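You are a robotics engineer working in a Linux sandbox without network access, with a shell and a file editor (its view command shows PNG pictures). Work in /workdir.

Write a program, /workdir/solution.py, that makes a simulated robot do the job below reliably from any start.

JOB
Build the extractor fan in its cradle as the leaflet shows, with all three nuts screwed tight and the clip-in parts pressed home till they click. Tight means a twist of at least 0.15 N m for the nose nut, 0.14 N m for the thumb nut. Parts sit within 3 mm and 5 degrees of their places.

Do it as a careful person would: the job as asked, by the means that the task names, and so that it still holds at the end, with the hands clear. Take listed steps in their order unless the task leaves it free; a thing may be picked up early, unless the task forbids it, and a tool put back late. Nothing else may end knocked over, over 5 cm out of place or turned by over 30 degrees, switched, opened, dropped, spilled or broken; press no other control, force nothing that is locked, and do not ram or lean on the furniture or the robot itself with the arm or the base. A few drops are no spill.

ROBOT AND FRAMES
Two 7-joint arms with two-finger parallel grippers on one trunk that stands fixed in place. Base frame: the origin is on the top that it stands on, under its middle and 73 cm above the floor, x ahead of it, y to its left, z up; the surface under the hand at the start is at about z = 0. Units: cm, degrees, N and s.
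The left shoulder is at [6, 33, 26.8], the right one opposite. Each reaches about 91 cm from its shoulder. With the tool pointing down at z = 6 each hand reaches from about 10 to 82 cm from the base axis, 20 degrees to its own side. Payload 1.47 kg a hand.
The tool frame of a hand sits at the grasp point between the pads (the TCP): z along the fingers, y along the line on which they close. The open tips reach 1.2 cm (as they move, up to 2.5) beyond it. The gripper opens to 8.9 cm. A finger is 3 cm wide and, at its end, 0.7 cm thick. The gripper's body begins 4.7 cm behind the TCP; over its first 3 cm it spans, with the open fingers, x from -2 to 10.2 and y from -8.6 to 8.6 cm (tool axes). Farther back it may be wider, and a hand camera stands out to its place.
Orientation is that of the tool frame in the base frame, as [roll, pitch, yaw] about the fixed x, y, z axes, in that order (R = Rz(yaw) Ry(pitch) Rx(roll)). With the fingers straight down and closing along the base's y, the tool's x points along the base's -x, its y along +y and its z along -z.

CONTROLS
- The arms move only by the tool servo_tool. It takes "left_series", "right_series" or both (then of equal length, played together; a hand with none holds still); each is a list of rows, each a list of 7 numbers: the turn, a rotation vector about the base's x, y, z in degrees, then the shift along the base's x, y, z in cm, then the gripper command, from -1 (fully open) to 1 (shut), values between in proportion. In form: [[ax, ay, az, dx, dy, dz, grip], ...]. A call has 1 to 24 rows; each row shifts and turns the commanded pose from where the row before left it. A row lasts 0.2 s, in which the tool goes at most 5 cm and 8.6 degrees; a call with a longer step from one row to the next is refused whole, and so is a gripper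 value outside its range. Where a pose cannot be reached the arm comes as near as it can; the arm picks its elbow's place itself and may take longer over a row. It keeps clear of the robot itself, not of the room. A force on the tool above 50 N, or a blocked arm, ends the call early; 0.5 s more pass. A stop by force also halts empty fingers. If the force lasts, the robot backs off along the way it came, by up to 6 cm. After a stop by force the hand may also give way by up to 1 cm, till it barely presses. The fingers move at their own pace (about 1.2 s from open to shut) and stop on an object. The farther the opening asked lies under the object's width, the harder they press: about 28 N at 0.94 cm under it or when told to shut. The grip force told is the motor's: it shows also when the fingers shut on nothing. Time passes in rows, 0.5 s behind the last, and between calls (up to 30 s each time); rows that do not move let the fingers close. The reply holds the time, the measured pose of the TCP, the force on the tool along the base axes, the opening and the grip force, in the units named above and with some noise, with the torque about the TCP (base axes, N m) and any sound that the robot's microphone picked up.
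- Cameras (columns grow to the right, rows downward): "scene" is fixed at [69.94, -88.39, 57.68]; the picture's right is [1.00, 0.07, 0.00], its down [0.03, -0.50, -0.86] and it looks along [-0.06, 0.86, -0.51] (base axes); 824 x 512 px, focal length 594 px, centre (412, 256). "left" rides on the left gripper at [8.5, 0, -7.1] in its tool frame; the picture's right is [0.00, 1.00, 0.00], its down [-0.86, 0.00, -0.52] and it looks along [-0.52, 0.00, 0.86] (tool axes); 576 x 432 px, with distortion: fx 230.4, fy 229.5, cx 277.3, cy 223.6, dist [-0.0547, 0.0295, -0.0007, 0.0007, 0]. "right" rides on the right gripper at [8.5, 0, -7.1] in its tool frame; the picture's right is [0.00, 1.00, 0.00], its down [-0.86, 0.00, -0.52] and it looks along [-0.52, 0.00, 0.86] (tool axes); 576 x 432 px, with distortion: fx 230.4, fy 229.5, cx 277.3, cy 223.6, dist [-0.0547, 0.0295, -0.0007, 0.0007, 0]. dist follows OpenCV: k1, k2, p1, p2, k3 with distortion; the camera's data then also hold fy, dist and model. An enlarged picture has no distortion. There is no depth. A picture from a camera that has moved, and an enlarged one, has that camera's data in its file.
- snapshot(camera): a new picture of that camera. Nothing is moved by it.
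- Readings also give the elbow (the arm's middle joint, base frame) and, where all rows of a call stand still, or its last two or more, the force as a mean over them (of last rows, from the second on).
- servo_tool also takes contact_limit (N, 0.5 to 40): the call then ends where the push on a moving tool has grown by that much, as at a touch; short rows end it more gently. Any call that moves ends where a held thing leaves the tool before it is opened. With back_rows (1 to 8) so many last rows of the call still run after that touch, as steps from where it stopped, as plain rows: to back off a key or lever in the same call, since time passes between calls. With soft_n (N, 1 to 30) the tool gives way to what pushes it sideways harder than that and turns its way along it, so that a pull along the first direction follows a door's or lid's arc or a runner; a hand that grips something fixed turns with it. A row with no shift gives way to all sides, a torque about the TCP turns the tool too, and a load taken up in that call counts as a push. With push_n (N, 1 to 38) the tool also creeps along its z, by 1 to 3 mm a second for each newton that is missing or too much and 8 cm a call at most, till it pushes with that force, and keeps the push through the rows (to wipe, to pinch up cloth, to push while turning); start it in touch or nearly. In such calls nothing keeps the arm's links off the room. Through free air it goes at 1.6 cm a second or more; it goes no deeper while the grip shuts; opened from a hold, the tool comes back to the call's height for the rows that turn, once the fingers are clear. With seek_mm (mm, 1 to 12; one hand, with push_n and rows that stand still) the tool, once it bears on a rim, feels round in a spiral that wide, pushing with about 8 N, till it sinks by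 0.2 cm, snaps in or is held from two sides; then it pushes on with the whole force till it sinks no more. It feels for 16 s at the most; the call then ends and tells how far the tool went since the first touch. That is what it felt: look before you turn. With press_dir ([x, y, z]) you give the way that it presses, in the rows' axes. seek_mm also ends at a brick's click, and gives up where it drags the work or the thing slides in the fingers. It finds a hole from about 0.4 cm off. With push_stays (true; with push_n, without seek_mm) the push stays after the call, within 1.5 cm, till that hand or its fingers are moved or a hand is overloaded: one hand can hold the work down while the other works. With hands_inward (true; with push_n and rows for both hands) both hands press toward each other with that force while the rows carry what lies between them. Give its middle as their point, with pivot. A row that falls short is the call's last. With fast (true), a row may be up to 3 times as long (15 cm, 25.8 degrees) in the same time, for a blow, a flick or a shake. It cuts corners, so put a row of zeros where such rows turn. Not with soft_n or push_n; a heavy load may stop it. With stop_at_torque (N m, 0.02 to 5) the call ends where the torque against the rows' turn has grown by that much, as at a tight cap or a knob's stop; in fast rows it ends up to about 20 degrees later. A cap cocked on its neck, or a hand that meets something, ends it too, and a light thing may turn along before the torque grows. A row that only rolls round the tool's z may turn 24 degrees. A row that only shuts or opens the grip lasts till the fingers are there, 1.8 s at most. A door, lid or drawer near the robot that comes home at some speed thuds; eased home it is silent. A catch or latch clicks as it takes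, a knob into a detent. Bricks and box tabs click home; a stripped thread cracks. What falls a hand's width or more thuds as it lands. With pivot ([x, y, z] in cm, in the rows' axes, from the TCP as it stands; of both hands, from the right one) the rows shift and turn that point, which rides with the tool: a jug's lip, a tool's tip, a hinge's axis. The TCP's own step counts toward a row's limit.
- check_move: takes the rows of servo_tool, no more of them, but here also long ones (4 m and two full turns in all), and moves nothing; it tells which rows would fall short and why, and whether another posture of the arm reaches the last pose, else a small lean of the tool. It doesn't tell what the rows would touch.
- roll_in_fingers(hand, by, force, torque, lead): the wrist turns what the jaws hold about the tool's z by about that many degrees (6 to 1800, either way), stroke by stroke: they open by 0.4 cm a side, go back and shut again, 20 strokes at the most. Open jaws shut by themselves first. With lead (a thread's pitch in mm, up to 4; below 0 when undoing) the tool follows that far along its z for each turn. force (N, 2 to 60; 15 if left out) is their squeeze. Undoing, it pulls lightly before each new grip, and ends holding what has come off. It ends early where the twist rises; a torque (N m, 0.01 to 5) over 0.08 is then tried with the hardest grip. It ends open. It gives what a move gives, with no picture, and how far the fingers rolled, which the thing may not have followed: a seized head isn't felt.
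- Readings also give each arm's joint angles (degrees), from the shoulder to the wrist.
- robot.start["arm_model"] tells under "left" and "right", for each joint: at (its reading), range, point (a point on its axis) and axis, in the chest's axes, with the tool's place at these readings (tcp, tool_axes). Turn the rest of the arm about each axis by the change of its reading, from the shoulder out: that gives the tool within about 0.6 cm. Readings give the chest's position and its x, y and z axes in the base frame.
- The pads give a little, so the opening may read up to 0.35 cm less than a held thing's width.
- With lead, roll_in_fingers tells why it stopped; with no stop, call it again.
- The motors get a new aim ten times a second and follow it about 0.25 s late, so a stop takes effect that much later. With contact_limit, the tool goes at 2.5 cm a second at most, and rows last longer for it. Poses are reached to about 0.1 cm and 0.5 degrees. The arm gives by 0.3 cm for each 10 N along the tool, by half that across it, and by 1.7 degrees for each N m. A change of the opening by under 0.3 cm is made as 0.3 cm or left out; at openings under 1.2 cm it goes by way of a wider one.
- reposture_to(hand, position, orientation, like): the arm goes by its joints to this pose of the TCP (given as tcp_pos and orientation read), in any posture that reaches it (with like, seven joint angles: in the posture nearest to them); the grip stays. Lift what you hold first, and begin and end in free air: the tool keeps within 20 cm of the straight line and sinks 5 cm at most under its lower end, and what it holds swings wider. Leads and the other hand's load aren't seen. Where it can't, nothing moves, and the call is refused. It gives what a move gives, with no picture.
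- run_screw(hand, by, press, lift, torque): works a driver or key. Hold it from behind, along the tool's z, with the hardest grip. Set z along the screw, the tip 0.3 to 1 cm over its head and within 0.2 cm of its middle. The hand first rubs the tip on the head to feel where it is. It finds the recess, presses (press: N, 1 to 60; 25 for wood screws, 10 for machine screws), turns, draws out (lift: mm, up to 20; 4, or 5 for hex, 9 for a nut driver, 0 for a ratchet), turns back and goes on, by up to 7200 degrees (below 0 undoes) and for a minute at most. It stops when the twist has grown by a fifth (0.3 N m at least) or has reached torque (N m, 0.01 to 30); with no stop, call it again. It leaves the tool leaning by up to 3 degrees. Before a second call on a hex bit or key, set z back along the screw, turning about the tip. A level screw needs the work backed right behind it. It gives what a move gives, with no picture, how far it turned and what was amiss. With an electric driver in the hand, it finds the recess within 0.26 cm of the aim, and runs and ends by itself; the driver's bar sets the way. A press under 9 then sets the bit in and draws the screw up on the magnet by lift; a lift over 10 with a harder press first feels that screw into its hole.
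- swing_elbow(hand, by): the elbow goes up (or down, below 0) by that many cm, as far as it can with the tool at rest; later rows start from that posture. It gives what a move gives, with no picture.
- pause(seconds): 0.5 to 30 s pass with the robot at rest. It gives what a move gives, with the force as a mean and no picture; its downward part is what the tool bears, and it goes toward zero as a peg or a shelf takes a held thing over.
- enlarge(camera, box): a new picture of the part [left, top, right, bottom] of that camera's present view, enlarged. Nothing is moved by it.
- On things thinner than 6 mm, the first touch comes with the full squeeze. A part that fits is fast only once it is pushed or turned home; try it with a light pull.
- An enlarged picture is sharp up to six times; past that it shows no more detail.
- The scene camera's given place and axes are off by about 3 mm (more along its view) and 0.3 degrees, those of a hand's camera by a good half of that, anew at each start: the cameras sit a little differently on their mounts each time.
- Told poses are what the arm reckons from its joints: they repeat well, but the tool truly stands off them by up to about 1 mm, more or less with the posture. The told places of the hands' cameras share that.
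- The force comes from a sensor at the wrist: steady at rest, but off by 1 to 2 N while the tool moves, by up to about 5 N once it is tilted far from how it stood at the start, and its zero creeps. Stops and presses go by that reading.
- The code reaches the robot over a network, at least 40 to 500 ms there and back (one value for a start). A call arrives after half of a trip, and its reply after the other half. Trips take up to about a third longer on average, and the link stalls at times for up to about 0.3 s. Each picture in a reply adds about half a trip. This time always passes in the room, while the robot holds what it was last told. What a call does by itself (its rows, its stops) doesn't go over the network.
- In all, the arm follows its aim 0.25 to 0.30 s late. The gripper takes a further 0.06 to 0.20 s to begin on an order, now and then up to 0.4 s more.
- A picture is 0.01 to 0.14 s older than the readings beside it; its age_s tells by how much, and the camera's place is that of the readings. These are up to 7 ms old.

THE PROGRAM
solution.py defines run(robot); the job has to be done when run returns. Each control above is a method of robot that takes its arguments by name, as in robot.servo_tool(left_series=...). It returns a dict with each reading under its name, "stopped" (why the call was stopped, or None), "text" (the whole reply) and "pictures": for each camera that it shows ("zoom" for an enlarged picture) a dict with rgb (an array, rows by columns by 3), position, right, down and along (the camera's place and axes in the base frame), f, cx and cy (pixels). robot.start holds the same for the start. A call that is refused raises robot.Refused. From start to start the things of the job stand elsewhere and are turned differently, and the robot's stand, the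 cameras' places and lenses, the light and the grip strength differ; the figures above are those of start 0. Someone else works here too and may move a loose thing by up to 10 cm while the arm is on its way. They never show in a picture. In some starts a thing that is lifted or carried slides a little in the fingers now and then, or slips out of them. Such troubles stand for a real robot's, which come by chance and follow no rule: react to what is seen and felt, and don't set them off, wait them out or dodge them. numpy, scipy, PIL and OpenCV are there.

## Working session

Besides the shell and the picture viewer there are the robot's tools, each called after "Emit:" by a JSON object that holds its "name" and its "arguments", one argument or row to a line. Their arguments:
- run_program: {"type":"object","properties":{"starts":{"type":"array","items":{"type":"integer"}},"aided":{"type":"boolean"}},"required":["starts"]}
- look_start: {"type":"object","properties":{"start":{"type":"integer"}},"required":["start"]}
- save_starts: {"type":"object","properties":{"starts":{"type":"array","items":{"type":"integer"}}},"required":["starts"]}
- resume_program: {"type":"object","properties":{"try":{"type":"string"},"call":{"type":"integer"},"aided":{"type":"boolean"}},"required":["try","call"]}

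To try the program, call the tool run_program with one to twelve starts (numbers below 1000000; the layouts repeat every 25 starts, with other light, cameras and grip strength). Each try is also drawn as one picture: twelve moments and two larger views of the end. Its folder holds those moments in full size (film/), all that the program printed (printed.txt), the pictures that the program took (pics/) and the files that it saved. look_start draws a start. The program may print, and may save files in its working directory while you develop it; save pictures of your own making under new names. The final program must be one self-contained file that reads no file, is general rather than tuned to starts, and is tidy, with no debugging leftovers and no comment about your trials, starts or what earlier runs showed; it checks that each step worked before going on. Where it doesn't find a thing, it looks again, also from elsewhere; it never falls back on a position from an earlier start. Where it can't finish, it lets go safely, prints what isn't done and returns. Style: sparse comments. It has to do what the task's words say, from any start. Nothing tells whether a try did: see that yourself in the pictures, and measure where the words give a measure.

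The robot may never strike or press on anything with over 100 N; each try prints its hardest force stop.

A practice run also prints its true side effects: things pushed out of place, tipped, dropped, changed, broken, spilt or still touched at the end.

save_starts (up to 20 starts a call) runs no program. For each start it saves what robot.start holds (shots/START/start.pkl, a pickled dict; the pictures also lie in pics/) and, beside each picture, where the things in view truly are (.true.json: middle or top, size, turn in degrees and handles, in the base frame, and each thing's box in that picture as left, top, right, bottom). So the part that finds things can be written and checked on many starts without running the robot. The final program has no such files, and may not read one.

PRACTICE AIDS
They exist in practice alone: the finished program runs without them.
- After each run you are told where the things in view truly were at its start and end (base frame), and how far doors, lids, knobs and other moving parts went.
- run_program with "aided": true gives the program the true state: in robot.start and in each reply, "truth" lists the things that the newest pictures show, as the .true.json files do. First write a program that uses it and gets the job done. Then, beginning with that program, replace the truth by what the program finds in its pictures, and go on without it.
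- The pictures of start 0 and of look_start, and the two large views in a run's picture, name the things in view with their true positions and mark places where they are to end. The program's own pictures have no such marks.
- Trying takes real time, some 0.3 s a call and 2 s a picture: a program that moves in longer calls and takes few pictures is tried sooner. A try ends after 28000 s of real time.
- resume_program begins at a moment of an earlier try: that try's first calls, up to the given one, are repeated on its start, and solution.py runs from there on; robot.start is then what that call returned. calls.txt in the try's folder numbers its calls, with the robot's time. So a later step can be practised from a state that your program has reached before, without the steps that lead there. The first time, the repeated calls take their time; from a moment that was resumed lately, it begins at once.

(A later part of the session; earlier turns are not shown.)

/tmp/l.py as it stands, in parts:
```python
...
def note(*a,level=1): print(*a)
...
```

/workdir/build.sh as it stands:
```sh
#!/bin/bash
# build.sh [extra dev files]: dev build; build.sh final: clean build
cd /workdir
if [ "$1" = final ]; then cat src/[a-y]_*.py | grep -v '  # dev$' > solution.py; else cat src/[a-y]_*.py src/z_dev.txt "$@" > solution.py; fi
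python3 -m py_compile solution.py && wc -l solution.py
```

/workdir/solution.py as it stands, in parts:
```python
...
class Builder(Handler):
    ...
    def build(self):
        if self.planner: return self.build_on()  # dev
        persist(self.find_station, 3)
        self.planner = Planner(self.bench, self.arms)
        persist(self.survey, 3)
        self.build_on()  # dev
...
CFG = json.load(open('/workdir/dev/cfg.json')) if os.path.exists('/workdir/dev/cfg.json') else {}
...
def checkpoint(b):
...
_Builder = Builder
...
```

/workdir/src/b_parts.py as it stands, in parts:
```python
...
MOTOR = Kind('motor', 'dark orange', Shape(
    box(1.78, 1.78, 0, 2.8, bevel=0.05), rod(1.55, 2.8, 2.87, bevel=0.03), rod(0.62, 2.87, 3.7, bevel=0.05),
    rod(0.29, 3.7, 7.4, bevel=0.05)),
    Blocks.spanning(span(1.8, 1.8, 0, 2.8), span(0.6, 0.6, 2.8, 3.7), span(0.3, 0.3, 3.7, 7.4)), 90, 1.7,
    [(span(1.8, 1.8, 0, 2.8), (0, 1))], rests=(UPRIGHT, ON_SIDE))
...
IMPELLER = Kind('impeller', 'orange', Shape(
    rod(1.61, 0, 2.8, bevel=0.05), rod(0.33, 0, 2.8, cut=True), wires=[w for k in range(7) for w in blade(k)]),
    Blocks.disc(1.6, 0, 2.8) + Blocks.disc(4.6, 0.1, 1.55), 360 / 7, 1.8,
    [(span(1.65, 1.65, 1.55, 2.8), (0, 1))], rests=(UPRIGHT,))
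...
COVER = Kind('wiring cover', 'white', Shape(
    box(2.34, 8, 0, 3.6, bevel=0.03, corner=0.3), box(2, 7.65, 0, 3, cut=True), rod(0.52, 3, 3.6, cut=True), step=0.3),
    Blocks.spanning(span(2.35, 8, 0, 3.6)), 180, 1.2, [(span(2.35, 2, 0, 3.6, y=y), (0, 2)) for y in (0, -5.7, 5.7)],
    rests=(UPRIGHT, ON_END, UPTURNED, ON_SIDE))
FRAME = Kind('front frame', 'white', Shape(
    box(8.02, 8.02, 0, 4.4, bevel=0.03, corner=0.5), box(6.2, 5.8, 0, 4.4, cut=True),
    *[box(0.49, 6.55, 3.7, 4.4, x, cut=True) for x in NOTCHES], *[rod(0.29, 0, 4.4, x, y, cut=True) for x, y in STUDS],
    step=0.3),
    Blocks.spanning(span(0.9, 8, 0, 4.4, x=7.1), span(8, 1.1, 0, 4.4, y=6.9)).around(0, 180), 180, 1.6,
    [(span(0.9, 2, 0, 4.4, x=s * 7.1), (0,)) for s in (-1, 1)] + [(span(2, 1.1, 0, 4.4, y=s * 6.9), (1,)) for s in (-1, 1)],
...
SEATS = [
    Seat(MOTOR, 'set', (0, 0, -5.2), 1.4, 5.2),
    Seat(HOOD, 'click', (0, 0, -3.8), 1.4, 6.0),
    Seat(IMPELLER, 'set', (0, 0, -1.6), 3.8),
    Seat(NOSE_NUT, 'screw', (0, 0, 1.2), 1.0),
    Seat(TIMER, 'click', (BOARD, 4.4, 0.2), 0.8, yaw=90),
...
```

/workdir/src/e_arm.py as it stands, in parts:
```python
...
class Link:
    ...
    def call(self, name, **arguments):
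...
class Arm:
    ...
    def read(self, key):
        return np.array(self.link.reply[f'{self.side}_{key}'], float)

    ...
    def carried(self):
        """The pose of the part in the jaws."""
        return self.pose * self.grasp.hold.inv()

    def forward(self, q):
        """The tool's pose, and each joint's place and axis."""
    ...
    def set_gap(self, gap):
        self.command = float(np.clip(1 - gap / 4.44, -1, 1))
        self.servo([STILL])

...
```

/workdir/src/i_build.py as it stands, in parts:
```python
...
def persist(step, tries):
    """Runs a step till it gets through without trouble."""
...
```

```bash
cd /workdir && cat src/i_build.py; (nohup python3 dev/t9.py > /tmp/t9.txt 2>&1; nohup python3 dev/t10.py 043 044 > /tmp/t10.txt 2>&1) > /dev/null 2>&1 &
```

```text
# ---------------------------------------------------------------- putting together

def persist(step, tries):
    """Runs a step till it gets through without trouble."""
    for _ in range(tries - 1):
        try:
            return step()
        except Trouble:
            note('TROUBLE', sys.exc_info()[1])  # dev
            continue
    return step()


class Builder(Handler):
    def __init__(self, robot):
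        super().__init__(robot)
        self.todo = list(SEATS)

    def sight_base(self, seat, views, pose=None, depth=0.1):
        """Where this hand sees the part that bears the seat."""
        base = self.bench.base(seat)
        seen, match = fit(base.kind.shape, pose or base.pose, views, (0.3, 0.2, 0.12, 0.08, 0.06),
                          belief([0.15, 0.15, depth], [0.15, 0.15, 0.4]), self.bench.bodies(base))
        note('  base', round(match, 2), np.round((seen * seat.pose).p - (base.pose * seat.pose).p, 2), np.round(np.degrees(base.pose.step_to(seen)[3:]), 2))  # dev
        keep(views[-1], 'base', base.kind, seen, self.bench.bodies(base))  # dev
        return seen if match > 0.35 else pose or base.pose

    def insert(self, arm, seat, turned):
        """Brings the held part past the mouth of its seat, and gives its place as this hand sees it."""
        thing, base, offset = arm.held, self.bench.base(seat), seat.pose * turned

        def tool(height):
            return (seen * offset).shifted(height * Z) * arm.grasp.hold

        def height():
            return arm.pose.p[2] - tool(0).p[2]

        def inside():
            mouth = min(seat.entry, 1) - 0.14 if seat.fix == 'click' else seat.entry - 0.25
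            return height() < mouth or self.link.clicks > clicks

        def close_up():
            points = np.r_[arm.carried(thing.kind.body.corners), (seen * offset)(thing.kind.body.corners)]
            return arm.look(points, 1.0)
        seen, clicks = base.pose, self.link.clicks
        self.go(arm, self.reachable(arm, tool(seat.clear + 1.5), 0) or tool(seat.clear + 0.5))
        view = close_up()
        self.check_hold(arm, view)
        wide = arm.look(base.body.corners)
        seen = self.sight_base(seat, [wide, view])
        if PALM.at(tool(0)).clearance(self.bench.obstacles(thing)) < 0.2 or arm.solve(tool(0)) is None or \
                fingers(arm.gap).at(tool(0)).clearance(self.bench.bodies(thing)) < -0.15:
            raise Trouble(f'the {thing.kind.name} has slid too far in the jaws')
        arm.move(tool(seat.clear + 0.4), contact_limit=10)
        for attempt in range(5):
            if not arm.move(tool(seat.entry + 0.25), 0.5, contact_limit=6) and height() > seat.entry + 0.5:
                break
            arm.settle(tool(seat.entry + 0.25))
            arm.tare()
            arm.shift(-(seat.entry + 0.5) * Z, 0.15, contact_limit=4)
            note('  lowered', round(height(), 2), 'of', seat.entry, np.round((arm.pose.p - tool(0).p)[:2], 2), np.round(arm.force, 1), arm.read('wrist_torque'))  # dev
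            self.check_grip(arm)
            touch = height()
            if not inside() and seat.fix == 'click':
                for force in (5, 11):
                    if not inside():
                        self.push(arm, force)
                    if not inside() and seat.kind in LONG:
                        self.wiggle(arm)
                arm.relax()
                note('  firmer', round(height(), 2), np.round((arm.pose.p - tool(0).p)[:2], 2), np.round(arm.force, 1))  # dev
            if not inside() and attempt:
                arm.servo([STILL] * 2, push_n=10, seek_mm=1 + attempt)
                note('  sought', round(height(), 2), np.round((arm.pose.p - tool(0).p)[:2], 2), self.link.reply['stopped'])  # dev
            if inside():
                return seen * offset
            arm.shift(0.3 * Z)
            note('  lifted', round(height(), 2), np.round(arm.force, 1))  # dev
            if seat.fix == 'screw' and arm.force[2] < -2.5:
                # The thread has it already.
                arm.shift(-0.3 * Z)
                return seen * offset
            # A touch above the rim means that the part hangs lower in the jaws than believed.
            arm.grasp.hold = arm.grasp.hold.shifted(np.clip(touch - seat.entry, 0, 0.3) * Z)
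            view = close_up()
            self.check_hold(arm, view)
            seen = self.sight_base(seat, [view], seen, 0.01)
        arm.move(tool(seat.clear + 1.5))
        if seat.fix == 'screw' and thing.last_seen is not None:
            # A nut looks much the same from both ends, and this one may have landed upside down.
            arm.grasp.hold = flipped(thing.kind, arm.carried).inv() * arm.pose
        raise Trouble(f'the {thing.kind.name} does not go in')

    def push(self, arm, most):
        """From a touch, pushes down in stages till a click or this force. The arm gives sideways, which is made good."""
        start, inward, clicks = arm.pose.p, unit((arm.shoulder - arm.pose.p) * [1, 1, 0]), self.link.clicks
        for _ in range(10):
            depth, slant = min(0.5, (most - arm.force[2]) / 16), np.clip(0.1 + arm.force[2] / 25, 0.1, 0.35)
            if depth < 0.1 or self.link.clicks > clicks:
                break
            arm.shift(depth * (slant * inward - Z) + (start - arm.pose.p + arm.force / 45) * [1, 1, 0], 0.15)
            note('   pushed', most, np.round(arm.pose.p, 2), np.round(arm.force, 1), arm.read('wrist_torque'))  # dev

    def wiggle(self, arm):
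        """Works a long part to and fro under load, so that an end on the rim drops in."""
        moves = (np.r_[0, 0, 0, 0.15 * arm.pose.R[:, 0]], np.r_[0.6 * Z, 0, 0, 0])
        arm.servo([k * move for move in moves for k in (1, 1, 0, -1, -1, -1, -1, 0, 1, 1)])
        note('   wiggled', np.round(arm.pose.p, 2), np.round(arm.force, 1), arm.read('wrist_torque'))  # dev

    def press(self, arm, thing, along):
        """Presses a part home with the fingertips, that far along its y from its middle."""
        gap = 2.0 if thing.kind is HOOD else 0.0
        spot = thing.middle + along * thing.pose.R[:, 1]
        tool = Pose([*spot[:2], thing.body.corners[:, 2].max() + tip_reach(gap)], arm.pose.R)
        arm.set_gap(gap)
        arm.move(tool.shifted(1.5 * Z), contact_limit=10)
        arm.tare()
        arm.move(tool.shifted(-0.3 * Z), 0.2, contact_limit=4)
        note('  pressing', np.round(arm.pose.p - tool.p, 2))  # dev
        # A part that is jammed high up would give way with a blow under the full force.
        self.push(arm, 46 if arm.pose.p[2] < tool.p[2] + 0.7 else 20)
        arm.relax()
        note('  relaxed', np.round(arm.pose.p, 2), np.round(arm.force, 1))  # dev
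        arm.withdraw(tool.shifted(6 * Z))

    def screw(self, arm, place):
        """Runs a nut down in long strokes, then tightens it with the hardest grip."""
        height, lowest = arm.pose.p[2] - 0.05, (place * arm.grasp.hold).p[2]
        arm.shift(-0.1 * Z)
        for _ in range(22):
            rows = int((arm.sign * arm.read('joint angles')[6] + 120) // 20)
            free = arm.servo([[0, 0, -20, 0, 0, -PITCH / 18]] * rows, stop_at_torque=0.1)
            note('  stroke', rows, np.round(arm.carried.p - place.p, 2), arm.read('ft_force'), arm.read('wrist_torque'))  # dev
            self.check_grip(arm)
            if free:
                height = max(height - rows * PITCH / 18, lowest - 0.05)
            else:
                reply = self.link.call('roll_in_fingers', hand=arm.side, by=180, force=15, torque=TIGHT, lead=10 * PITCH)
                note('  roll', np.round(arm.carried.p - place.p, 2), reply['stopped'])  # dev
                if 'torque asked' in (reply['stopped'] or ''):
                    return
            arm.set_gap(arm.grasp.width + 0.8)
            arm.servo([[0, 0, 24, 0, 0, 0]] * int((120 - arm.sign * arm.read('joint angles')[6]) // 24))
            arm.settle(Pose([*place.p[:2], height], turn(Z, Pose(R=arm.pose.R @ DOWN).yaw) @ DOWN))
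            arm.set_gap(0)
        raise Trouble(f'the {arm.held.kind.name} does not get tight')

    def sight(self, arm, thing):
        """A fitted part's pose as a new picture shows it, and how well that matches."""
        view, others = arm.look(thing.body.corners, 1.0), self.bench.bodies(thing)
        shape, reaches = thing.kind.shape, (0.3, 0.2, 0.12, 0.08)
        starts = [thing.pose.nudged(np.r_[0, 0, 0, lean * arm.pose.R[:, 0]]) for lean in np.radians([0, 5, -5])]
        pose, match = best(fit(shape, start, [view], reaches, belief([0.07, 0.07, 0.15], [6, 6, 3]), others, thing.pose)
                           for start in starts)
        if match < 0.7 and thing.kind.radius < 4:
            starts = [Pose(thing.pose.p + 0.45 * Z, turn(turn(Z, yaw) @ X, lean) @ thing.pose.R)
                      for yaw, lean in [(0, 0), *product(range(0, 360, 45), (15, 30))]]
            other, better = best(fit(shape, slide(shape, start, [view], 0.4, others), [view], reaches,
                                     belief([0.2, 0.2, 0.15], [10, 10, 3]), others) for start in starts)
            note('  leaning', round(match, 2), round(better, 2), show(other))  # dev
            pose, match = (other, better) if better > match + 0.2 else (pose, match)
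        note('  verify', round(match, 2), np.round(pose.p - thing.pose.p, 2), np.round(np.degrees(thing.pose.step_to(pose)[3:]) @ arm.pose.R, 1), true_state(self.link.reply, thing))  # dev
        keep(view, 'verify', thing.kind, pose, others)  # dev
        return pose, match

    def verify(self, arm, thing, proud):
        """Checks that the part stands at its place, no more than that much too high."""
        pose, match = self.sight(arm, thing)
        error = pose.p - thing.pose.p
        if match < 0.45:
            thing.forget()
        elif length(error[:2]) > 0.3 or error[2] > proud or pose.tilt > 12:
            thing.pose = pose
        else:
            return
        raise Trouble(f'the {thing.kind.name} does not sit in its place')

    def leans(self, arm, thing):
        pose, match = self.sight(arm, thing)
        return match > 0.5 and abs(np.degrees(turn_between(thing.pose.R, pose.R) @ arm.pose.R[:, 0])) > 3

    def regrip(self, arm, thing):
        """Shuts the jaws on a part in its seat once more, which sets it upright."""
        tool = thing.pose * arm.grasp.hold
        arm.set_gap(arm.grasp.width + 0.8)
        arm.move(tool.shifted(4 * Z))
        arm.tare()
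        if not arm.move(tool, 0.5, contact_limit=5) and arm.pose.p[2] > tool.p[2] + 0.4:
            arm.withdraw(tool.shifted(6 * Z))
            return False
        arm.set_gap(0)
        arm.held = thing
        return True

    def clip(self, arm, seat, place, clicks):
        """Pushes a part home in the jaws, then with the fingertips, till it has clicked and stands upright."""
        def clicked():
            return self.link.clicks > clicks
        thing = arm.held
        for attempt in range(3):
            if attempt and not clicked():
                arm.shift(0.35 * Z)
                arm.shift(-Z, 0.15, contact_limit=4)
            for force in (12, 20 if seat.kind in MARKED else 26):
                if not clicked():
                    self.push(arm, force)
                if not clicked() and seat.kind in LONG and force == 12:
                    self.wiggle(arm)
            # Opened under load, the jaws would lunge and drag the part along.
            arm.relax()
            note('  relaxed', np.round(arm.pose.p, 2), np.round(arm.force, 1))  # dev
            self.let_go(arm, 0.25).pose = place
            for along in {SLAT: [0], COVER: [0, 4, -4]}.get(seat.kind, [0, 0]):
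                if not clicked():
                    self.verify(arm, thing, seat.entry)
                    self.press(arm, thing, along)
            if seat.kind is SLAT and not clicked():
                # A slat looks the same from both edges, but only one of them clips in.
                thing.pose, thing.top_known = flipped(SLAT, thing.pose), True
                break
            if clicked() and not self.leans(arm, thing) or attempt == 2 or not self.regrip(arm, thing):
                break
        if not clicked():
            raise Trouble(f'the {thing.kind.name} has not clicked')

    def fasten(self, arm, seat, turned):
        thing, clicks = arm.held, self.link.clicks
        place = self.insert(arm, seat, turned)
        if seat.fix == 'click':
            self.clip(arm, seat, place, clicks)
        else:
            if seat.fix == 'screw':
                self.screw(arm, place)
            else:
                arm.move((place * arm.grasp.hold).shifted(-0.7 * Z), 0.15, contact_limit=8)
            self.let_go(arm, 0.25).pose = place
            self.verify(arm, thing, 0.25)
        thing.loose = False

    def mount(self, seat):
        for _ in range(10):
            things = [t for t in self.bench.things if t.kind is seat.kind and t.loose and t.pose]
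            if not things:
                raise Trouble(f'the {seat.kind.name} is not to be seen')
            goal = (self.bench.base(seat).pose * seat.pose).p
            thing = min(things, key=lambda t: (length(t.middle - goal) > 4, not t.top_known, t.pose.tilt // 10,
                                               t.middle[0] * (-1 if seat.pose.p[0] > 6 else 1)))
            self.inspect(thing)
            move = self.planner.next_move(thing, seat)
            if not move:
                if push := self.planner.shove(thing):
                    self.shove(thing, *push)
                self.planner.failed = []
                thing.forget()
                raise Trouble(f'no hand gets at the {seat.kind.name}')
            part, arm, grasp, place = move
            note(f"t={self.link.reply['time_s']:.0f}", part.kind.name, arm.side, 'slack', grasp.slack, 'lean', round(angle((part.pose * grasp.hold).R[:, 2], -Z)), '->', show(place) if isinstance(place, Pose) else place)  # dev
            if place is not None:
                self.shift_part(*move)
                continue
            turned = self.planner.seatings(arm, thing, seat, grasp)[0]
            if self.pick(arm, thing, grasp):
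                return self.fasten(arm, seat, turned)
        raise Trouble(f'the {seat.kind.name} cannot be brought to its seat')

    def empty_hands(self):
        for arm in self.arms:
            if arm.held:
                arm.set_gap(0)
                if arm.holds:
                    self.put_down_anyhow(arm)
                else:
                    self.let_go(arm, 0.6).forget()

    def next_step(self):
        self.empty_hands()
        self.find_missing()
        if self.todo[0].kind is COVER:
            self.clear_surroundings()
        self.mount(self.todo[0])
        self.todo.pop(0)

    def build(self):
        if self.planner: return self.build_on()  # dev
        persist(self.find_station, 3)
        self.planner = Planner(self.bench, self.arms)
        persist(self.survey, 3)
        self.build_on()  # dev
    def build_on(self):  # dev
        while self.todo:
            checkpoint(self)  # dev
            persist(self.next_step, 10)

    def clear_surroundings(self):
        """Moves aside what the fan would shield from the hands once it is taller."""
        for thing in self.bench.things:
            if thing.loose and thing.pose and thing.kind not in (COVER, FRAME) and self.planner.hemmed_in(thing):
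                if move := self.planner.aside(thing, self.planner.taken):
                    self.shift_part(*move)

    def finish(self):
        for _ in range(3 if self.bench.mat.pose else 0):
            try:
                self.empty_hands()
                for arm in self.arms:
                    self.park(arm)
                return
            except Trouble as trouble:
                print(f'While letting go: {trouble}.')


def run(robot):
    builder = Builder(robot)
    builder = resumed(builder)  # dev
    try:
        builder.build()
    except Trouble as trouble:
        print(f'Stopped: {trouble}. Not fitted:', ', '.join(seat.kind.name for seat in builder.todo))
    finally:
        builder.finish()
```

```bash
cd /workdir && cat > dev/drop.txt <<'EOF'


# ---- dev: practice of the recovery; the program itself lets go of a carried part
import random, traceback
RNG = random.Random(int(time.time() * 1000))
STEP, DROPPED = [None], set()
_swing = Arm.swing
def _drop_swing(self, pose, q, splits=3):
    if self.held and splits == 3 and STEP[0] not in DROPPED and RNG.random() < CFG.get('p', {}).get(self.held.kind.name, CFG.get('p0', 0.3)):
        DROPPED.add(STEP[0])
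        k = RNG.uniform(0.15, 1.0); j = self.read('joint angles'); mid = j + k * (q - j)
        if not _swing(self, self.forward(mid)[0], mid, 2): return False
        note('DROP', self.held.kind.name, 'at', round(k, 2), np.round(self.carried(self.held.kind.middle), 1))
        self.set_gap(self.grasp.width + 1.5); self.link.call('pause', seconds=0.5); self.set_gap(0)
        self.link.reply['stopped'] = 'held thing (let go for practice)'
        return False
    return _swing(self, pose, q, splits)
Arm.swing = _drop_swing
def _build_on(self):
    while self.todo:
        checkpoint(self); STEP[0] = SEATS.index(self.todo[0])
        try: persist(self.next_step, CFG.get('tries', 6))
        except Trouble as e:
            note('GAVE UP', self.todo[0].kind.name, e); print('GAVE UP', STEP[0], self.todo[0].kind.name, e)
            kind = self.todo.pop(0).kind
            if kind in (COVER, FRAME, MOTOR): raise
            if kind is IMPELLER: self.todo.pop(0)
            lost = [t for t in self.bench.things if t.kind is kind and t.loose]
            t = min(lost, key=lambda t: (t.pose is not None, t.last_seen is None))
            if t.pose: t.loose = False
            else: self.bench.things.remove(t)
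_Builder.build_on = _build_on
EOF
sleep 420; cat /tmp/t9.txt /tmp/t10.txt
```

```text
start13: impel r14 l0 | nose  l0 l0 | timer r0 r55 r0 | capac r15*SKEW r35 r0 | termi r0 l35 l0 | thumb l0 r0 | slat l9 l35 l35 l0 | slat l35 r35 l0
start14: nose  r0 l0 | timer r0 r55 r0 | capac r15SKEW r0 r0 | thumb l0 r0
start15: timer r17 r55 r0 | capac r0* l35 l0 | termi r0 r35 r0 | thumb l0 r0
start16: nose  l0 l0 | timer r0 r55 r0 | capac r5 r35 r0 | thumb l0 r0
start17: termi r0 r35 r0 | thumb l0 r0
start18: motor l0 l35 l0 | nose  r0 l0 | timer r0 r55 r0 | thumb l0 r0 | slat l35 r35 l0
start19: impel r16 l0 | timer r14 l55 l0 | capac r15 r55 r0 | termi r0 r35 r0 | thumb l0 r0 | slat l0* | slat l35 l35 l0
start20: nose  l5 l0 | timer r0 r55 l0 | capac r0 r35 r0 | termi r5* l35 l0 | thumb l0 r0 | pilot r0 r10 r0 r0 | slat l0 l0 | slat l35 r35 l0
start21: nose  l0 l0 | timer r0 r55 r0 | capac r0 r35 r0 | thumb l0 r0 | pilot r0* | slat l10 l0 | slat l35 r35 r0
start22: motor l0 l0 | nose  r22 l0 | timer r5 r55 r0 (8s) | capac r0 r35 l0 | termi r15SKEW r0 (5s) | thumb l0 r0 | slat l0* | slat l35 l35 l0
start23: timer r10 r55 r0 | capac l0 l35 l0 | termi l5 r35 l0 | thumb l0 r0 | pilot r10 r0
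start24: nose  l11 l0 | timer r0 r55 r0 | capac l15 l35 l0 | termi r0 r35 r0 | thumb l0 r0 | slat l10 l0 | slat l35 l35 l0
043_start38 12 leaflet moved [0. 0. 0.] 0 cloth 7/7
043_start39 12 leaflet moved [0. 0. 0.] 0 cloth 7/7
043_start44 12 leaflet moved [0. 0. 0.] 0 cloth 7/7
043_start47 12 leaflet moved [0. 0. 0.] 0 cloth 6/6
043_start50 12 leaflet moved [0. 0. 0.] 0 cloth 7/7
043_start51 12 leaflet moved [0. 0. 0.] 0 cloth 7/7
043_start52 12 leaflet moved [0. 0. 0.] 0 cloth 7/7
043_start53 12 leaflet moved [0. 0. 0.] 0 cloth 7/7
043_start54 12 leaflet moved [0. 0. 0.] 0 cloth 7/7
043_start55 12 leaflet moved [0. 0. 0.] 0 cloth 7/7
043_start56 12 leaflet moved [0. 0. 0.] 0 cloth 6/6
043_start57 12 leaflet moved [0. 0. 0.] 0 cloth 7/7
044_start58 12 leaflet moved [0. 0. 0.] 0 cloth 7/7
044_start59 12 leaflet moved [0. 0. 0.] 0 cloth 7/7
044_start60 12 leaflet moved [0. 0. 0.] 0 cloth 7/7
044_start61 12 leaflet moved [0. 0. 0.] 0 cloth 7/7
044_start62 12 leaflet moved [0. 0. 0.] 0 cloth 7/7 | thumb nut 0.67 d=0.0 [59.94 13.01  1.19] [ 0.   0.  -0.3]
044_start65 12 leaflet moved [0. 0. 0.] 0 cloth 7/7 | thumb nut 0.68 d=0.0 [63.36 11.96  1.22] [0.  0.  0.2]
044_start66 12 leaflet moved [0. 0. 0.] 0 cloth 7/7
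044_start67 12 leaflet moved [0. 0. 0.] 0 cloth 7/7
044_start68 12 leaflet moved [0. 0. 0.] 0 cloth 7/7
```

```bash
cd /workdir && cat /tmp/t10.txt | tail -4; ./build.sh final && grep -n "note(\|keep(\|CFG\|# dev" solution.py | head; python3 -m pyflakes solution.py 2>/dev/null | head
```

```text
044_start67 12 leaflet moved [0. 0. 0.] 0 cloth 7/7
044_start68 12 leaflet moved [0. 0. 0.] 0 cloth 7/7
044_start70 12 leaflet moved [0. 0. 0.] 0 cloth 7/7
044_start71 12 leaflet moved [0. 0. 0.] 0 cloth 6/6
1942 solution.py
```

Emit:
{"name": "run_program", "arguments": {
  "starts": [75,76]
}}

```text
start 75: the program ran to its end; ended at 1656 s after 1026 calls; force stops 0; side effects: none; picture: runs/047_start75/film.png
truly, at the start (base frame, cm): fan motor middle [67.7, 27.2, 4.9], turned 98.0 degrees; impeller middle [41.5, 14.4, 2.6], turned 9.0 degrees; front frame middle [47.3, -29.5, 3.4], turned 90.0 degrees; motor hood middle [52.5, 14.9, 2.2], turned 24.0 degrees; nose nut middle [69.0, 8.3, 2.2], turned 140.0 degrees; terminal block middle [39.1, -10.1, 2.0], turned 23.0 degrees; capacitor middle [35.6, -32.7, 0.9], turned 48.0 degrees; timer module middle [67.8, -13.0, 1.8], turned -31.0 degrees; wiring cover middle [64.6, -25.8, 3.0], turned -121.0 degrees; pilot lens middle [66.3, -40.5, 2.0], turned -75.0 degrees; thumb nut middle [63.3, 12.0, 2.1], turned 90.0 degrees; thumb nut middle [60.5, 17.4, 2.1], turned 105.0 degrees; grille slat middle [62.3, 27.5, 2.0], turned 90.0 degrees; grille slat middle [57.8, 27.5, 2.0], turned 90.0 degrees; grille slat middle [51.7, 30.3, 1.7], turned -96.0 degrees; grille slat middle [48.8, 27.5, 2.0], turned 90.0 degrees
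truly, at the end (base frame, cm): fan motor middle [55.3, -7.6, 5.6], turned 1.0 degrees; impeller middle [55.3, -7.6, 6.9], turned -33.0 degrees; front frame middle [55.2, -7.6, 9.3], turned -90.0 degrees; motor hood middle [55.3, -7.6, 4.3], turned -90.0 degrees; nose nut middle [55.3, -7.6, 9.2], turned 104.0 degrees; terminal block middle [44.7, -12.2, 8.4], turned -90.0 degrees; capacitor middle [44.7, -7.6, 8.6], turned 52.0 degrees; wiring cover middle [44.7, -7.6, 8.9], turned 90.0 degrees; pilot lens middle [44.7, -7.6, 11.0], turned -46.0 degrees; thumb nut middle [62.3, -14.5, 12.4], turned 109.0 degrees; thumb nut middle [48.3, -0.7, 12.4], turned 63.0 degrees; grille slat middle [52.7, -7.6, 11.6], turned -90.0 degrees; grille slat middle [55.2, -7.6, 11.6], turned -90.0 degrees; grille slat middle [50.2, -7.6, 11.6], turned 90.0 degrees; grille slat middle [57.7, -7.6, 11.6], turned -90.0 degrees; grille slat middle [60.2, -7.6, 11.6], turned -90.0 degrees

start 76: the program ran to its end; ended at 2205 s after 1140 calls; force stops 0; side effects: none; picture: runs/047_start76/film.png
truly, at the start (base frame, cm): fan motor middle [72.3, -6.0, 4.0], turned 29.0 degrees; impeller middle [35.5, 26.0, 2.2], turned 165.0 degrees; front frame middle [49.1, -31.8, 3.4], turned 87.0 degrees; motor hood middle [54.3, 14.2, 2.2], turned -11.0 degrees; nose nut middle [70.7, 15.5, 1.0], turned -64.0 degrees; terminal block middle [42.0, -44.0, 2.0], turned -72.0 degrees; capacitor middle [38.7, -17.6, 2.1], turned -86.0 degrees; timer module middle [55.8, -19.8, 1.8], turned -58.0 degrees; wiring cover middle [65.4, -40.1, 3.0], turned 66.0 degrees; pilot lens middle [36.3, -33.9, 0.8], turned -63.0 degrees; thumb nut middle [63.3, 12.0, 2.1], turned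 90.0 degrees; thumb nut middle [63.3, 17.2, 2.1], turned 90.0 degrees; grille slat middle [62.3, 27.5, 2.0], turned 90.0 degrees; grille slat middle [56.0, 24.6, 1.7], turned 91.0 degrees; grille slat middle [53.3, 27.5, 2.0], turned 90.0 degrees; grille slat middle [48.8, 27.5, 2.0], turned 90.0 degrees
truly, at the end (base frame, cm): fan motor middle [55.2, -7.5, 5.6], turned -90.0 degrees; impeller middle [55.3, -7.5, 6.9], turned 119.0 degrees; front frame middle [55.3, -7.5, 9.3], turned 90.0 degrees; motor hood middle [55.2, -7.5, 4.3], turned 180.0 degrees; nose nut middle [55.2, -7.5, 9.2], turned -99.0 degrees; capacitor middle [44.6, -7.4, 8.6], turned 21.0 degrees; timer module middle [44.6, -3.0, 8.7], turned 91.0 degrees; wiring cover middle [44.6, -7.4, 8.9], turned -90.0 degrees; pilot lens middle [44.6, -7.4, 11.0], turned -33.0 degrees; thumb nut middle [48.2, -0.5, 12.4], turned 48.0 degrees; thumb nut middle [62.2, -14.4, 12.4], turned 116.0 degrees; grille slat middle [50.3, -7.5, 11.6], turned 90.0 degrees; grille slat middle [52.8, -7.5, 11.6], turned -90.0 degrees; grille slat middle [55.3, -7.5, 11.6], turned -90.0 degrees; grille slat middle [57.8, -7.5, 11.6], turned -90.0 degrees; grille slat middle [60.3, -7.5, 11.6], turned -90.0 degrees
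```

```bash
cd /workdir && ls runs | tail -3 && cp solution.py dev/final_047.py && echo '{"p0": 0.22, "p": {"thumb nut": 0.5, "hood": 0.6, "front frame": 0.5, "slat": 0.15}, "tries": 6}' > dev/cfg.json && ./build.sh dev/drop.txt
```

```text
046_start68
047_start75
047_start76
2073 solution.py
```

Emit:
{"name": "run_program", "arguments": {
  "starts": [0,2,4,6,8,10,14,16],
  "aided": true
}}

```text
start 0: the program ran to its end; ended at 5003 s after 2368 calls; force stops 0; side effects: none; picture: runs/048_start0/film.png
truly, at the start (base frame, cm): fan motor middle [67.7, 27.2, 4.9], turned 98.0 degrees; impeller middle [41.5, 14.4, 2.6], turned 9.0 degrees; front frame middle [47.3, -29.5, 3.4], turned 90.0 degrees; motor hood middle [52.5, 14.9, 2.2], turned 24.0 degrees; nose nut middle [69.0, 8.3, 2.2], turned 140.0 degrees; terminal block middle [39.1, -10.1, 2.0], turned 23.0 degrees; capacitor middle [35.6, -32.7, 0.9], turned 48.0 degrees; timer module middle [67.8, -13.0, 1.8], turned -31.0 degrees; wiring cover middle [64.6, -25.8, 3.0], turned -121.0 degrees; pilot lens middle [66.3, -40.5, 2.0], turned -75.0 degrees; thumb nut middle [63.3, 12.0, 2.1], turned 90.0 degrees; thumb nut middle [60.5, 17.4, 2.1], turned 105.0 degrees; grille slat middle [62.3, 27.5, 2.0], turned 90.0 degrees; grille slat middle [57.8, 27.5, 2.0], turned 90.0 degrees; grille slat middle [51.7, 30.3, 1.7], turned -96.0 degrees; grille slat middle [48.8, 27.5, 2.0], turned 90.0 degrees
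truly, at the end (base frame, cm): fan motor middle [55.4, -7.7, 5.7], turned 0.0 degrees; impeller middle [55.4, -8.0, 9.5], turned -140.0 degrees; front frame middle [55.4, -7.5, 9.3], turned -90.0 degrees; motor hood middle [55.4, -4.4, 6.6], turned -90.0 degrees; nose nut middle [69.0, 8.3, 2.2], turned 140.0 degrees; terminal block middle [44.7, -12.1, 8.4], turned 90.0 degrees; capacitor middle [44.7, -7.5, 8.6], turned 68.0 degrees; wiring cover middle [44.7, -7.5, 8.9], turned 90.0 degrees; pilot lens middle [44.7, -7.5, 11.0], turned -45.0 degrees; thumb nut middle [63.1, -5.8, 12.4], turned 110.0 degrees; thumb nut middle [48.3, -0.6, 12.4], turned 65.0 degrees; grille slat middle [52.9, -7.5, 11.6], turned -90.0 degrees; grille slat middle [47.3, -17.5, 7.5], turned 102.0 degrees; grille slat middle [50.4, -7.5, 11.6], turned 90.0 degrees; grille slat middle [57.9, -7.5, 11.6], turned -90.0 degrees; grille slat middle [60.4, -7.5, 11.6], turned -90.0 degrees
GAVE UP 1 hood the hood is not where it was
GAVE UP 2 impeller the impeller does not sit in its place
GAVE UP 10 thumb nut the thumb nut is not to be seen
GAVE UP 14 slat the slat has not clicked

start 2: the program ran to its end; ended at 2310 s after 1219 calls; force stops 0; side effects: none; picture: runs/048_start2/film.png
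truly, at the start (base frame, cm): fan motor middle [72.3, 33.0, 4.1], turned 101.0 degrees; impeller middle [44.2, 9.7, 2.6], turned -160.0 degrees; front frame middle [49.5, -27.9, 3.4], turned -101.0 degrees; motor hood middle [54.8, 16.0, 2.2], turned 90.0 degrees; nose nut middle [53.4, 7.5, 2.2], turned -166.0 degrees; terminal block middle [70.1, -42.8, 1.6], turned 179.0 degrees; capacitor middle [57.9, -42.6, 2.1], turned -119.0 degrees; timer module middle [38.0, -43.7, 1.8], turned -99.0 degrees; wiring cover middle [67.6, -27.8, 3.0], turned -82.0 degrees; pilot lens middle [46.1, -41.2, 2.0], turned 58.0 degrees; thumb nut middle [63.4, 14.7, 2.1], turned -13.0 degrees; thumb nut middle [56.7, 21.3, 2.1], turned 84.0 degrees; grille slat middle [62.3, 27.5, 2.0], turned 90.0 degrees; grille slat middle [58.8, 30.7, 1.7], turned -94.0 degrees; grille slat middle [53.3, 27.5, 2.0], turned 90.0 degrees; grille slat middle [48.8, 27.5, 2.0], turned 90.0 degrees
truly, at the end (base frame, cm): fan motor middle [55.3, -7.5, 5.6], turned 1.0 degrees; impeller middle [55.3, -7.6, 6.9], turned 173.0 degrees; front frame middle [55.3, -7.6, 9.3], turned 90.0 degrees; motor hood middle [55.3, -7.5, 4.3], turned 0.0 degrees; nose nut middle [55.3, -7.5, 9.2], turned 150.0 degrees; terminal block middle [44.7, -12.1, 8.4], turned 90.0 degrees; capacitor middle [44.7, -7.5, 8.6], turned 131.0 degrees; wiring cover middle [44.7, -7.5, 8.9], turned -90.0 degrees; pilot lens middle [44.7, -7.5, 11.0], turned 89.0 degrees; thumb nut middle [62.3, -14.5, 12.4], turned 1.0 degrees; thumb nut middle [48.3, -0.6, 12.4], turned 43.0 degrees; grille slat middle [52.8, -7.6, 11.6], turned -90.0 degrees; grille slat middle [50.3, -7.6, 11.6], turned 90.0 degrees; grille slat middle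 [55.3, -7.6, 11.6], turned 90.0 degrees; grille slat middle [57.8, -7.6, 11.6], turned -90.0 degrees; grille slat middle [60.3, -7.6, 11.6], turned -90.0 degrees

start 4: the program ran to its end; ended at 2379 s after 1284 calls; force stops 0; side effects: none; picture: runs/048_start4/film.png
truly, at the start (base frame, cm): fan motor middle [49.8, 8.0, 4.9], turned 90.0 degrees; impeller middle [38.3, 13.5, 2.6], turned -8.0 degrees; front frame middle [42.3, -29.5, 3.4], turned 90.0 degrees; motor hood middle [48.5, 14.8, 2.2], turned -127.0 degrees; nose nut middle [62.5, 15.2, 2.2], turned -121.0 degrees; terminal block middle [39.1, -41.9, 2.0], turned 58.0 degrees; capacitor middle [62.3, -32.5, 2.1], turned 34.0 degrees; timer module middle [49.4, -43.4, 1.8], turned 41.0 degrees; wiring cover middle [57.3, -29.5, 3.0], turned 90.0 degrees; pilot lens middle [54.7, -43.5, 2.0], turned 89.0 degrees; thumb nut middle [58.3, 12.0, 2.1], turned 90.0 degrees; thumb nut middle [57.6, 16.6, 2.1], turned 113.0 degrees; grille slat middle [57.3, 27.5, 2.0], turned 90.0 degrees; grille slat middle [52.8, 27.5, 2.0], turned 90.0 degrees; grille slat middle [48.3, 27.5, 2.0], turned 90.0 degrees; grille slat middle [43.8, 27.5, 2.0], turned 90.0 degrees
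truly, at the end (base frame, cm): fan motor middle [50.4, -7.5, 5.6], turned -179.0 degrees; impeller middle [50.4, -7.6, 6.9], turned -77.0 degrees; front frame middle [50.4, -7.5, 9.3], turned -90.0 degrees; motor hood middle [50.4, -7.5, 4.3], turned 90.0 degrees; nose nut middle [50.4, -7.5, 9.2], turned -160.0 degrees; capacitor middle [39.8, -7.5, 8.6], turned -135.0 degrees; timer module middle [39.8, -3.1, 8.6], turned -90.0 degrees; wiring cover middle [39.8, -7.5, 8.9], turned 90.0 degrees; pilot lens middle [39.8, -7.5, 11.0], turned -73.0 degrees; thumb nut middle [57.3, -14.4, 12.4], turned 46.0 degrees; thumb nut middle [43.4, -0.6, 12.4], turned 71.0 degrees; grille slat middle [45.4, -7.5, 11.6], turned -90.0 degrees; grille slat middle [47.9, -7.5, 11.6], turned -90.0 degrees; grille slat middle [50.4, -7.5, 11.6], turned -90.0 degrees; grille slat middle [52.9, -7.6, 11.6], turned -90.0 degrees; grille slat middle [55.4, -7.6, 11.6], turned 90.0 degrees

start 6: the program ran to its end; ended at 2349 s after 1335 calls; force stops 0; side effects: none; picture: runs/048_start6/film.png
truly, at the start (base frame, cm): fan motor middle [72.4, -3.5, 4.1], turned 107.0 degrees; impeller middle [43.3, 8.1, 2.6], turned 9.0 degrees; front frame middle [47.3, -29.5, 3.4], turned 90.0 degrees; motor hood middle [55.8, 16.5, 2.2], turned -76.0 degrees; nose nut middle [68.1, 25.8, 2.2], turned 153.0 degrees; terminal block middle [33.5, -34.7, 0.8], turned -170.0 degrees; capacitor middle [64.6, -43.7, 2.1], turned -37.0 degrees; timer module middle [69.1, -30.2, 1.8], turned 88.0 degrees; wiring cover middle [64.2, -31.8, 3.0], turned 93.0 degrees; pilot lens middle [54.5, -43.4, 2.0], turned -136.0 degrees; thumb nut middle [63.3, 12.0, 2.1], turned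 90.0 degrees; thumb nut middle [63.3, 17.2, 2.1], turned 90.0 degrees; grille slat middle [62.3, 27.5, 2.0], turned 90.0 degrees; grille slat middle [57.8, 27.5, 2.0], turned 90.0 degrees; grille slat middle [53.3, 27.5, 2.0], turned 90.0 degrees; grille slat middle [48.8, 27.5, 2.0], turned 90.0 degrees
truly, at the end (base frame, cm): fan motor middle [55.3, -7.5, 5.6], turned 1.0 degrees; impeller middle [55.2, -7.5, 6.9], turned -33.0 degrees; front frame middle [55.2, -7.6, 9.3], turned -90.0 degrees; motor hood middle [55.3, -7.6, 4.3], turned 90.0 degrees; nose nut middle [55.3, -7.5, 9.2], turned 105.0 degrees; terminal block middle [44.7, -12.1, 8.4], turned 91.0 degrees; capacitor middle [44.7, -7.5, 8.6], turned -31.0 degrees; timer module middle [44.7, -3.1, 8.6], turned -90.0 degrees; wiring cover middle [44.7, -7.5, 8.9], turned 90.0 degrees; pilot lens middle [44.7, -7.5, 11.0], turned -106.0 degrees; thumb nut middle [48.3, -0.6, 12.4], turned 46.0 degrees; thumb nut middle [62.3, -14.5, 12.4], turned 118.0 degrees; grille slat middle [52.7, -7.6, 11.6], turned -90.0 degrees; grille slat middle [55.2, -7.6, 11.6], turned -90.0 degrees; grille slat middle [50.2, -7.6, 11.6], turned -90.0 degrees; grille slat middle [57.7, -7.6, 11.6], turned -90.0 degrees

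start 8: the program ran to its end; ended at 1867 s after 1162 calls; force stops 0; side effects: none; picture: runs/048_start8/film.png
truly, at the start (base frame, cm): fan motor middle [68.1, 20.5, 4.9], turned -175.0 degrees; impeller middle [36.3, 26.9, 2.4], turned 92.0 degrees; front frame middle [47.3, -29.5, 3.4], turned 90.0 degrees; motor hood middle [52.3, 15.9, 2.2], turned -1.0 degrees; nose nut middle [65.2, 7.1, 2.2], turned 45.0 degrees; terminal block middle [61.1, -43.9, 2.0], turned 154.0 degrees; capacitor middle [68.1, -35.4, 2.1], turned 137.0 degrees; timer module middle [67.7, -27.3, 1.8], turned 1.0 degrees; wiring cover middle [62.3, -29.5, 3.0], turned 90.0 degrees; pilot lens middle [68.3, -14.9, 2.0], turned 91.0 degrees; thumb nut middle [44.9, 12.1, 2.1], turned 118.0 degrees; thumb nut middle [59.5, 15.2, 2.1], turned -166.0 degrees; grille slat middle [62.3, 27.5, 2.0], turned 90.0 degrees; grille slat middle [57.8, 27.5, 2.0], turned 90.0 degrees; grille slat middle [53.3, 27.5, 2.0], turned 90.0 degrees; grille slat middle [48.8, 27.5, 2.0], turned 90.0 degrees
truly, at the end (base frame, cm): fan motor middle [55.3, -7.5, 5.6], turned 90.0 degrees; impeller middle [55.3, -7.5, 6.9], turned 68.0 degrees; front frame middle [55.3, -7.5, 9.3], turned -90.0 degrees; motor hood middle [55.3, -7.5, 4.3], turned -180.0 degrees; nose nut middle [55.3, -7.5, 9.2], turned -33.0 degrees; terminal block middle [44.7, -12.1, 8.4], turned -90.0 degrees; capacitor middle [44.7, -7.5, 8.6], turned 22.0 degrees; timer module middle [44.7, -3.1, 8.6], turned 89.0 degrees; wiring cover middle [44.7, -7.5, 8.9], turned -90.0 degrees; pilot lens middle [44.7, -7.5, 11.0], turned 114.0 degrees; thumb nut middle [48.3, -0.6, 12.4], turned 73.0 degrees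; thumb nut middle [62.3, -14.4, 12.4], turned -144.0 degrees; grille slat middle [50.3, -7.5, 11.6], turned -90.0 degrees; grille slat middle [52.8, -7.5, 11.6], turned -90.0 degrees; grille slat middle [55.3, -7.5, 11.6], turned -90.0 degrees; grille slat middle [57.8, -7.5, 11.6], turned -90.0 degrees

start 10: the program ran to its end; ended at 2316 s after 1296 calls; force stops 0; side effects: none; picture: runs/048_start10/film.png
truly, at the start (base frame, cm): fan motor middle [62.8, 7.2, 4.9], turned -154.0 degrees; impeller middle [30.4, 25.9, 2.2], turned -31.0 degrees; front frame middle [42.9, -30.2, 3.4], turned 0.0 degrees; motor hood middle [44.8, 8.3, 2.2], turned 134.0 degrees; nose nut middle [62.0, 15.9, 2.2], turned -87.0 degrees; terminal block middle [47.8, -44.9, 2.0], turned 107.0 degrees; capacitor middle [41.0, -46.8, 2.1], turned -60.0 degrees; timer module middle [35.5, -45.6, 1.8], turned -69.0 degrees; wiring cover middle [61.2, -37.3, 3.0], turned -88.0 degrees; pilot lens middle [51.5, -44.6, 2.0], turned 88.0 degrees; thumb nut middle [39.3, 11.6, 2.1], turned 178.0 degrees; thumb nut middle [52.5, 7.9, 2.1], turned -87.0 degrees; grille slat middle [57.3, 22.5, 2.0], turned 90.0 degrees; grille slat middle [52.8, 22.5, 2.0], turned 90.0 degrees; grille slat middle [48.3, 22.5, 2.0], turned 90.0 degrees; grille slat middle [43.8, 22.5, 2.0], turned 90.0 degrees
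truly, at the end (base frame, cm): fan motor middle [50.3, -12.5, 5.6], turned 0.0 degrees; impeller middle [47.4, 6.8, 2.6], turned 64.0 degrees; front frame middle [50.4, -12.5, 9.3], turned 90.0 degrees; motor hood middle [50.3, -12.5, 4.3], turned 0.0 degrees; nose nut middle [62.0, 15.9, 2.2], turned -87.0 degrees; terminal block middle [39.7, -17.1, 8.4], turned 90.0 degrees; wiring cover middle [39.7, -12.5, 8.9], turned -90.0 degrees; pilot lens middle [39.7, -12.5, 11.0], turned 118.0 degrees; thumb nut middle [43.3, -5.6, 12.4], turned 107.0 degrees; thumb nut middle [57.2, -19.5, 12.4], turned -129.0 degrees; grille slat middle [45.4, -12.5, 11.6], turned -90.0 degrees; grille slat middle [47.9, -12.5, 11.6], turned -90.0 degrees; grille slat middle [50.4, -12.5, 11.6], turned -90.0 degrees; grille slat middle [52.9, -12.5, 11.6], turned -90.0 degrees; grille slat middle [55.4, -12.5, 11.6], turned 90.0 degrees; small yellow t-shirt middle [19.3, -52.9, 2.8], its own corners (two of the hem, then the upper outer ends) [[25.6, -54.7, 0.2], [22.7, -46.0, 0.2], [19.7, -43.3, 0.1], [23.7, -61.1, 0.1]], the middle of its top edge [9.3, -50.8, 0.2], 20% lying open
GAVE UP 2 impeller the impeller is not where it was

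start 14: the program ran to its end; ended at 3467 s after 1724 calls; force stops 0; side effects: none; picture: runs/048_start14/film.png
truly, at the start (base frame, cm): fan motor middle [54.8, 8.0, 4.9], turned 90.0 degrees; impeller middle [43.8, 11.5, 2.6], turned 90.0 degrees; front frame middle [47.3, -29.5, 3.4], turned 90.0 degrees; motor hood middle [52.9, 15.8, 2.2], turned -179.0 degrees; nose nut middle [70.5, -8.7, 1.5], turned 18.0 degrees; terminal block middle [43.2, -40.7, 2.0], turned 35.0 degrees; capacitor middle [36.1, -32.5, 1.4], turned -176.0 degrees; timer module middle [59.7, -40.9, 1.8], turned 66.0 degrees; wiring cover middle [68.0, -29.1, 3.0], turned -109.0 degrees; pilot lens middle [51.0, -44.0, 2.0], turned -123.0 degrees; thumb nut middle [60.2, 12.7, 2.1], turned -43.0 degrees; thumb nut middle [63.3, 17.2, 2.1], turned 90.0 degrees; grille slat middle [62.3, 27.5, 2.0], turned 90.0 degrees; grille slat middle [57.8, 27.5, 2.0], turned 90.0 degrees; grille slat middle [53.3, 27.5, 2.0], turned 90.0 degrees; grille slat middle [48.8, 27.5, 2.0], turned 90.0 degrees
truly, at the end (base frame, cm): fan motor middle [55.3, -7.5, 5.6], turned 1.0 degrees; impeller middle [55.2, -7.5, 6.9], turned 18.0 degrees; front frame middle [55.2, -7.6, 9.3], turned -90.0 degrees; motor hood middle [55.3, -7.6, 4.3], turned 0.0 degrees; nose nut middle [55.3, -7.5, 9.2], turned -27.0 degrees; capacitor middle [35.8, -33.7, 0.9], turned -139.0 degrees; timer module middle [44.7, -3.1, 8.6], turned -91.0 degrees; wiring cover middle [44.7, -7.5, 8.9], turned 90.0 degrees; pilot lens middle [44.7, -7.5, 11.0], turned -88.0 degrees; thumb nut middle [62.2, -14.5, 12.4], turned -172.0 degrees; thumb nut middle [48.3, -0.6, 12.4], turned 46.0 degrees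; grille slat middle [50.2, -7.6, 11.6], turned -90.0 degrees; grille slat middle [52.7, -7.6, 11.6], turned -90.0 degrees; grille slat middle [55.2, -7.6, 11.6], turned -90.0 degrees; grille slat middle [57.7, -7.6, 11.6], turned -90.0 degrees; grille slat middle [60.2, -7.6, 11.6], turned -90.0 degrees
GAVE UP 5 capacitor no place to look from

start 16: the program ran to its end; ended at 3093 s after 1513 calls; force stops 0; side effects: none; picture: runs/048_start16/film.png
truly, at the start (base frame, cm): fan motor middle [69.2, 9.0, 4.9], turned 63.0 degrees; impeller middle [43.8, 11.5, 2.6], turned 90.0 degrees; front frame middle [47.3, -29.5, 3.4], turned 90.0 degrees; motor hood middle [54.8, 16.0, 2.2], turned 90.0 degrees; nose nut middle [70.3, 31.3, 1.6], turned 128.0 degrees; terminal block middle [43.3, -44.0, 2.3], turned 90.0 degrees; capacitor middle [37.6, -41.4, 2.1], turned 83.0 degrees; timer module middle [59.2, -40.2, 1.8], turned -169.0 degrees; wiring cover middle [62.3, -29.5, 3.0], turned 90.0 degrees; pilot lens middle [68.8, -33.8, 2.0], turned 66.0 degrees; thumb nut middle [63.3, 12.0, 2.1], turned 90.0 degrees; thumb nut middle [60.9, 17.5, 2.1], turned -46.0 degrees; grille slat middle [62.3, 27.5, 2.0], turned 90.0 degrees; grille slat middle [57.8, 27.5, 2.0], turned 90.0 degrees; grille slat middle [53.3, 27.5, 2.0], turned 90.0 degrees; grille slat middle [48.8, 27.5, 2.0], turned 90.0 degrees
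truly, at the end (base frame, cm): fan motor middle [55.3, -7.6, 5.6], turned 91.0 degrees; impeller middle [55.3, -7.6, 6.9], turned 18.0 degrees; front frame middle [55.4, -7.5, 9.3], turned 90.0 degrees; motor hood middle [55.3, -7.6, 4.3], turned -90.0 degrees; nose nut middle [55.3, -7.6, 9.2], turned 96.0 degrees; terminal block middle [44.7, -12.1, 8.4], turned -90.0 degrees; capacitor middle [44.7, -7.5, 8.6], turned -121.0 degrees; timer module middle [44.7, -3.2, 8.6], turned -91.0 degrees; wiring cover middle [44.7, -7.5, 8.9], turned 90.0 degrees; pilot lens middle [44.7, -7.5, 11.0], turned 95.0 degrees; thumb nut middle [62.3, -14.5, 12.4], turned 110.0 degrees; thumb nut middle [48.3, -0.7, 12.4], turned -86.0 degrees; grille slat middle [52.9, -7.5, 11.6], turned -90.0 degrees; grille slat middle [55.4, -7.5, 11.6], turned -90.0 degrees; grille slat middle [57.9, -7.5, 11.6], turned -90.0 degrees; grille slat middle [60.4, -7.5, 11.6], turned 90.0 degrees
GAVE UP 16 slat the slat is not where it was
```

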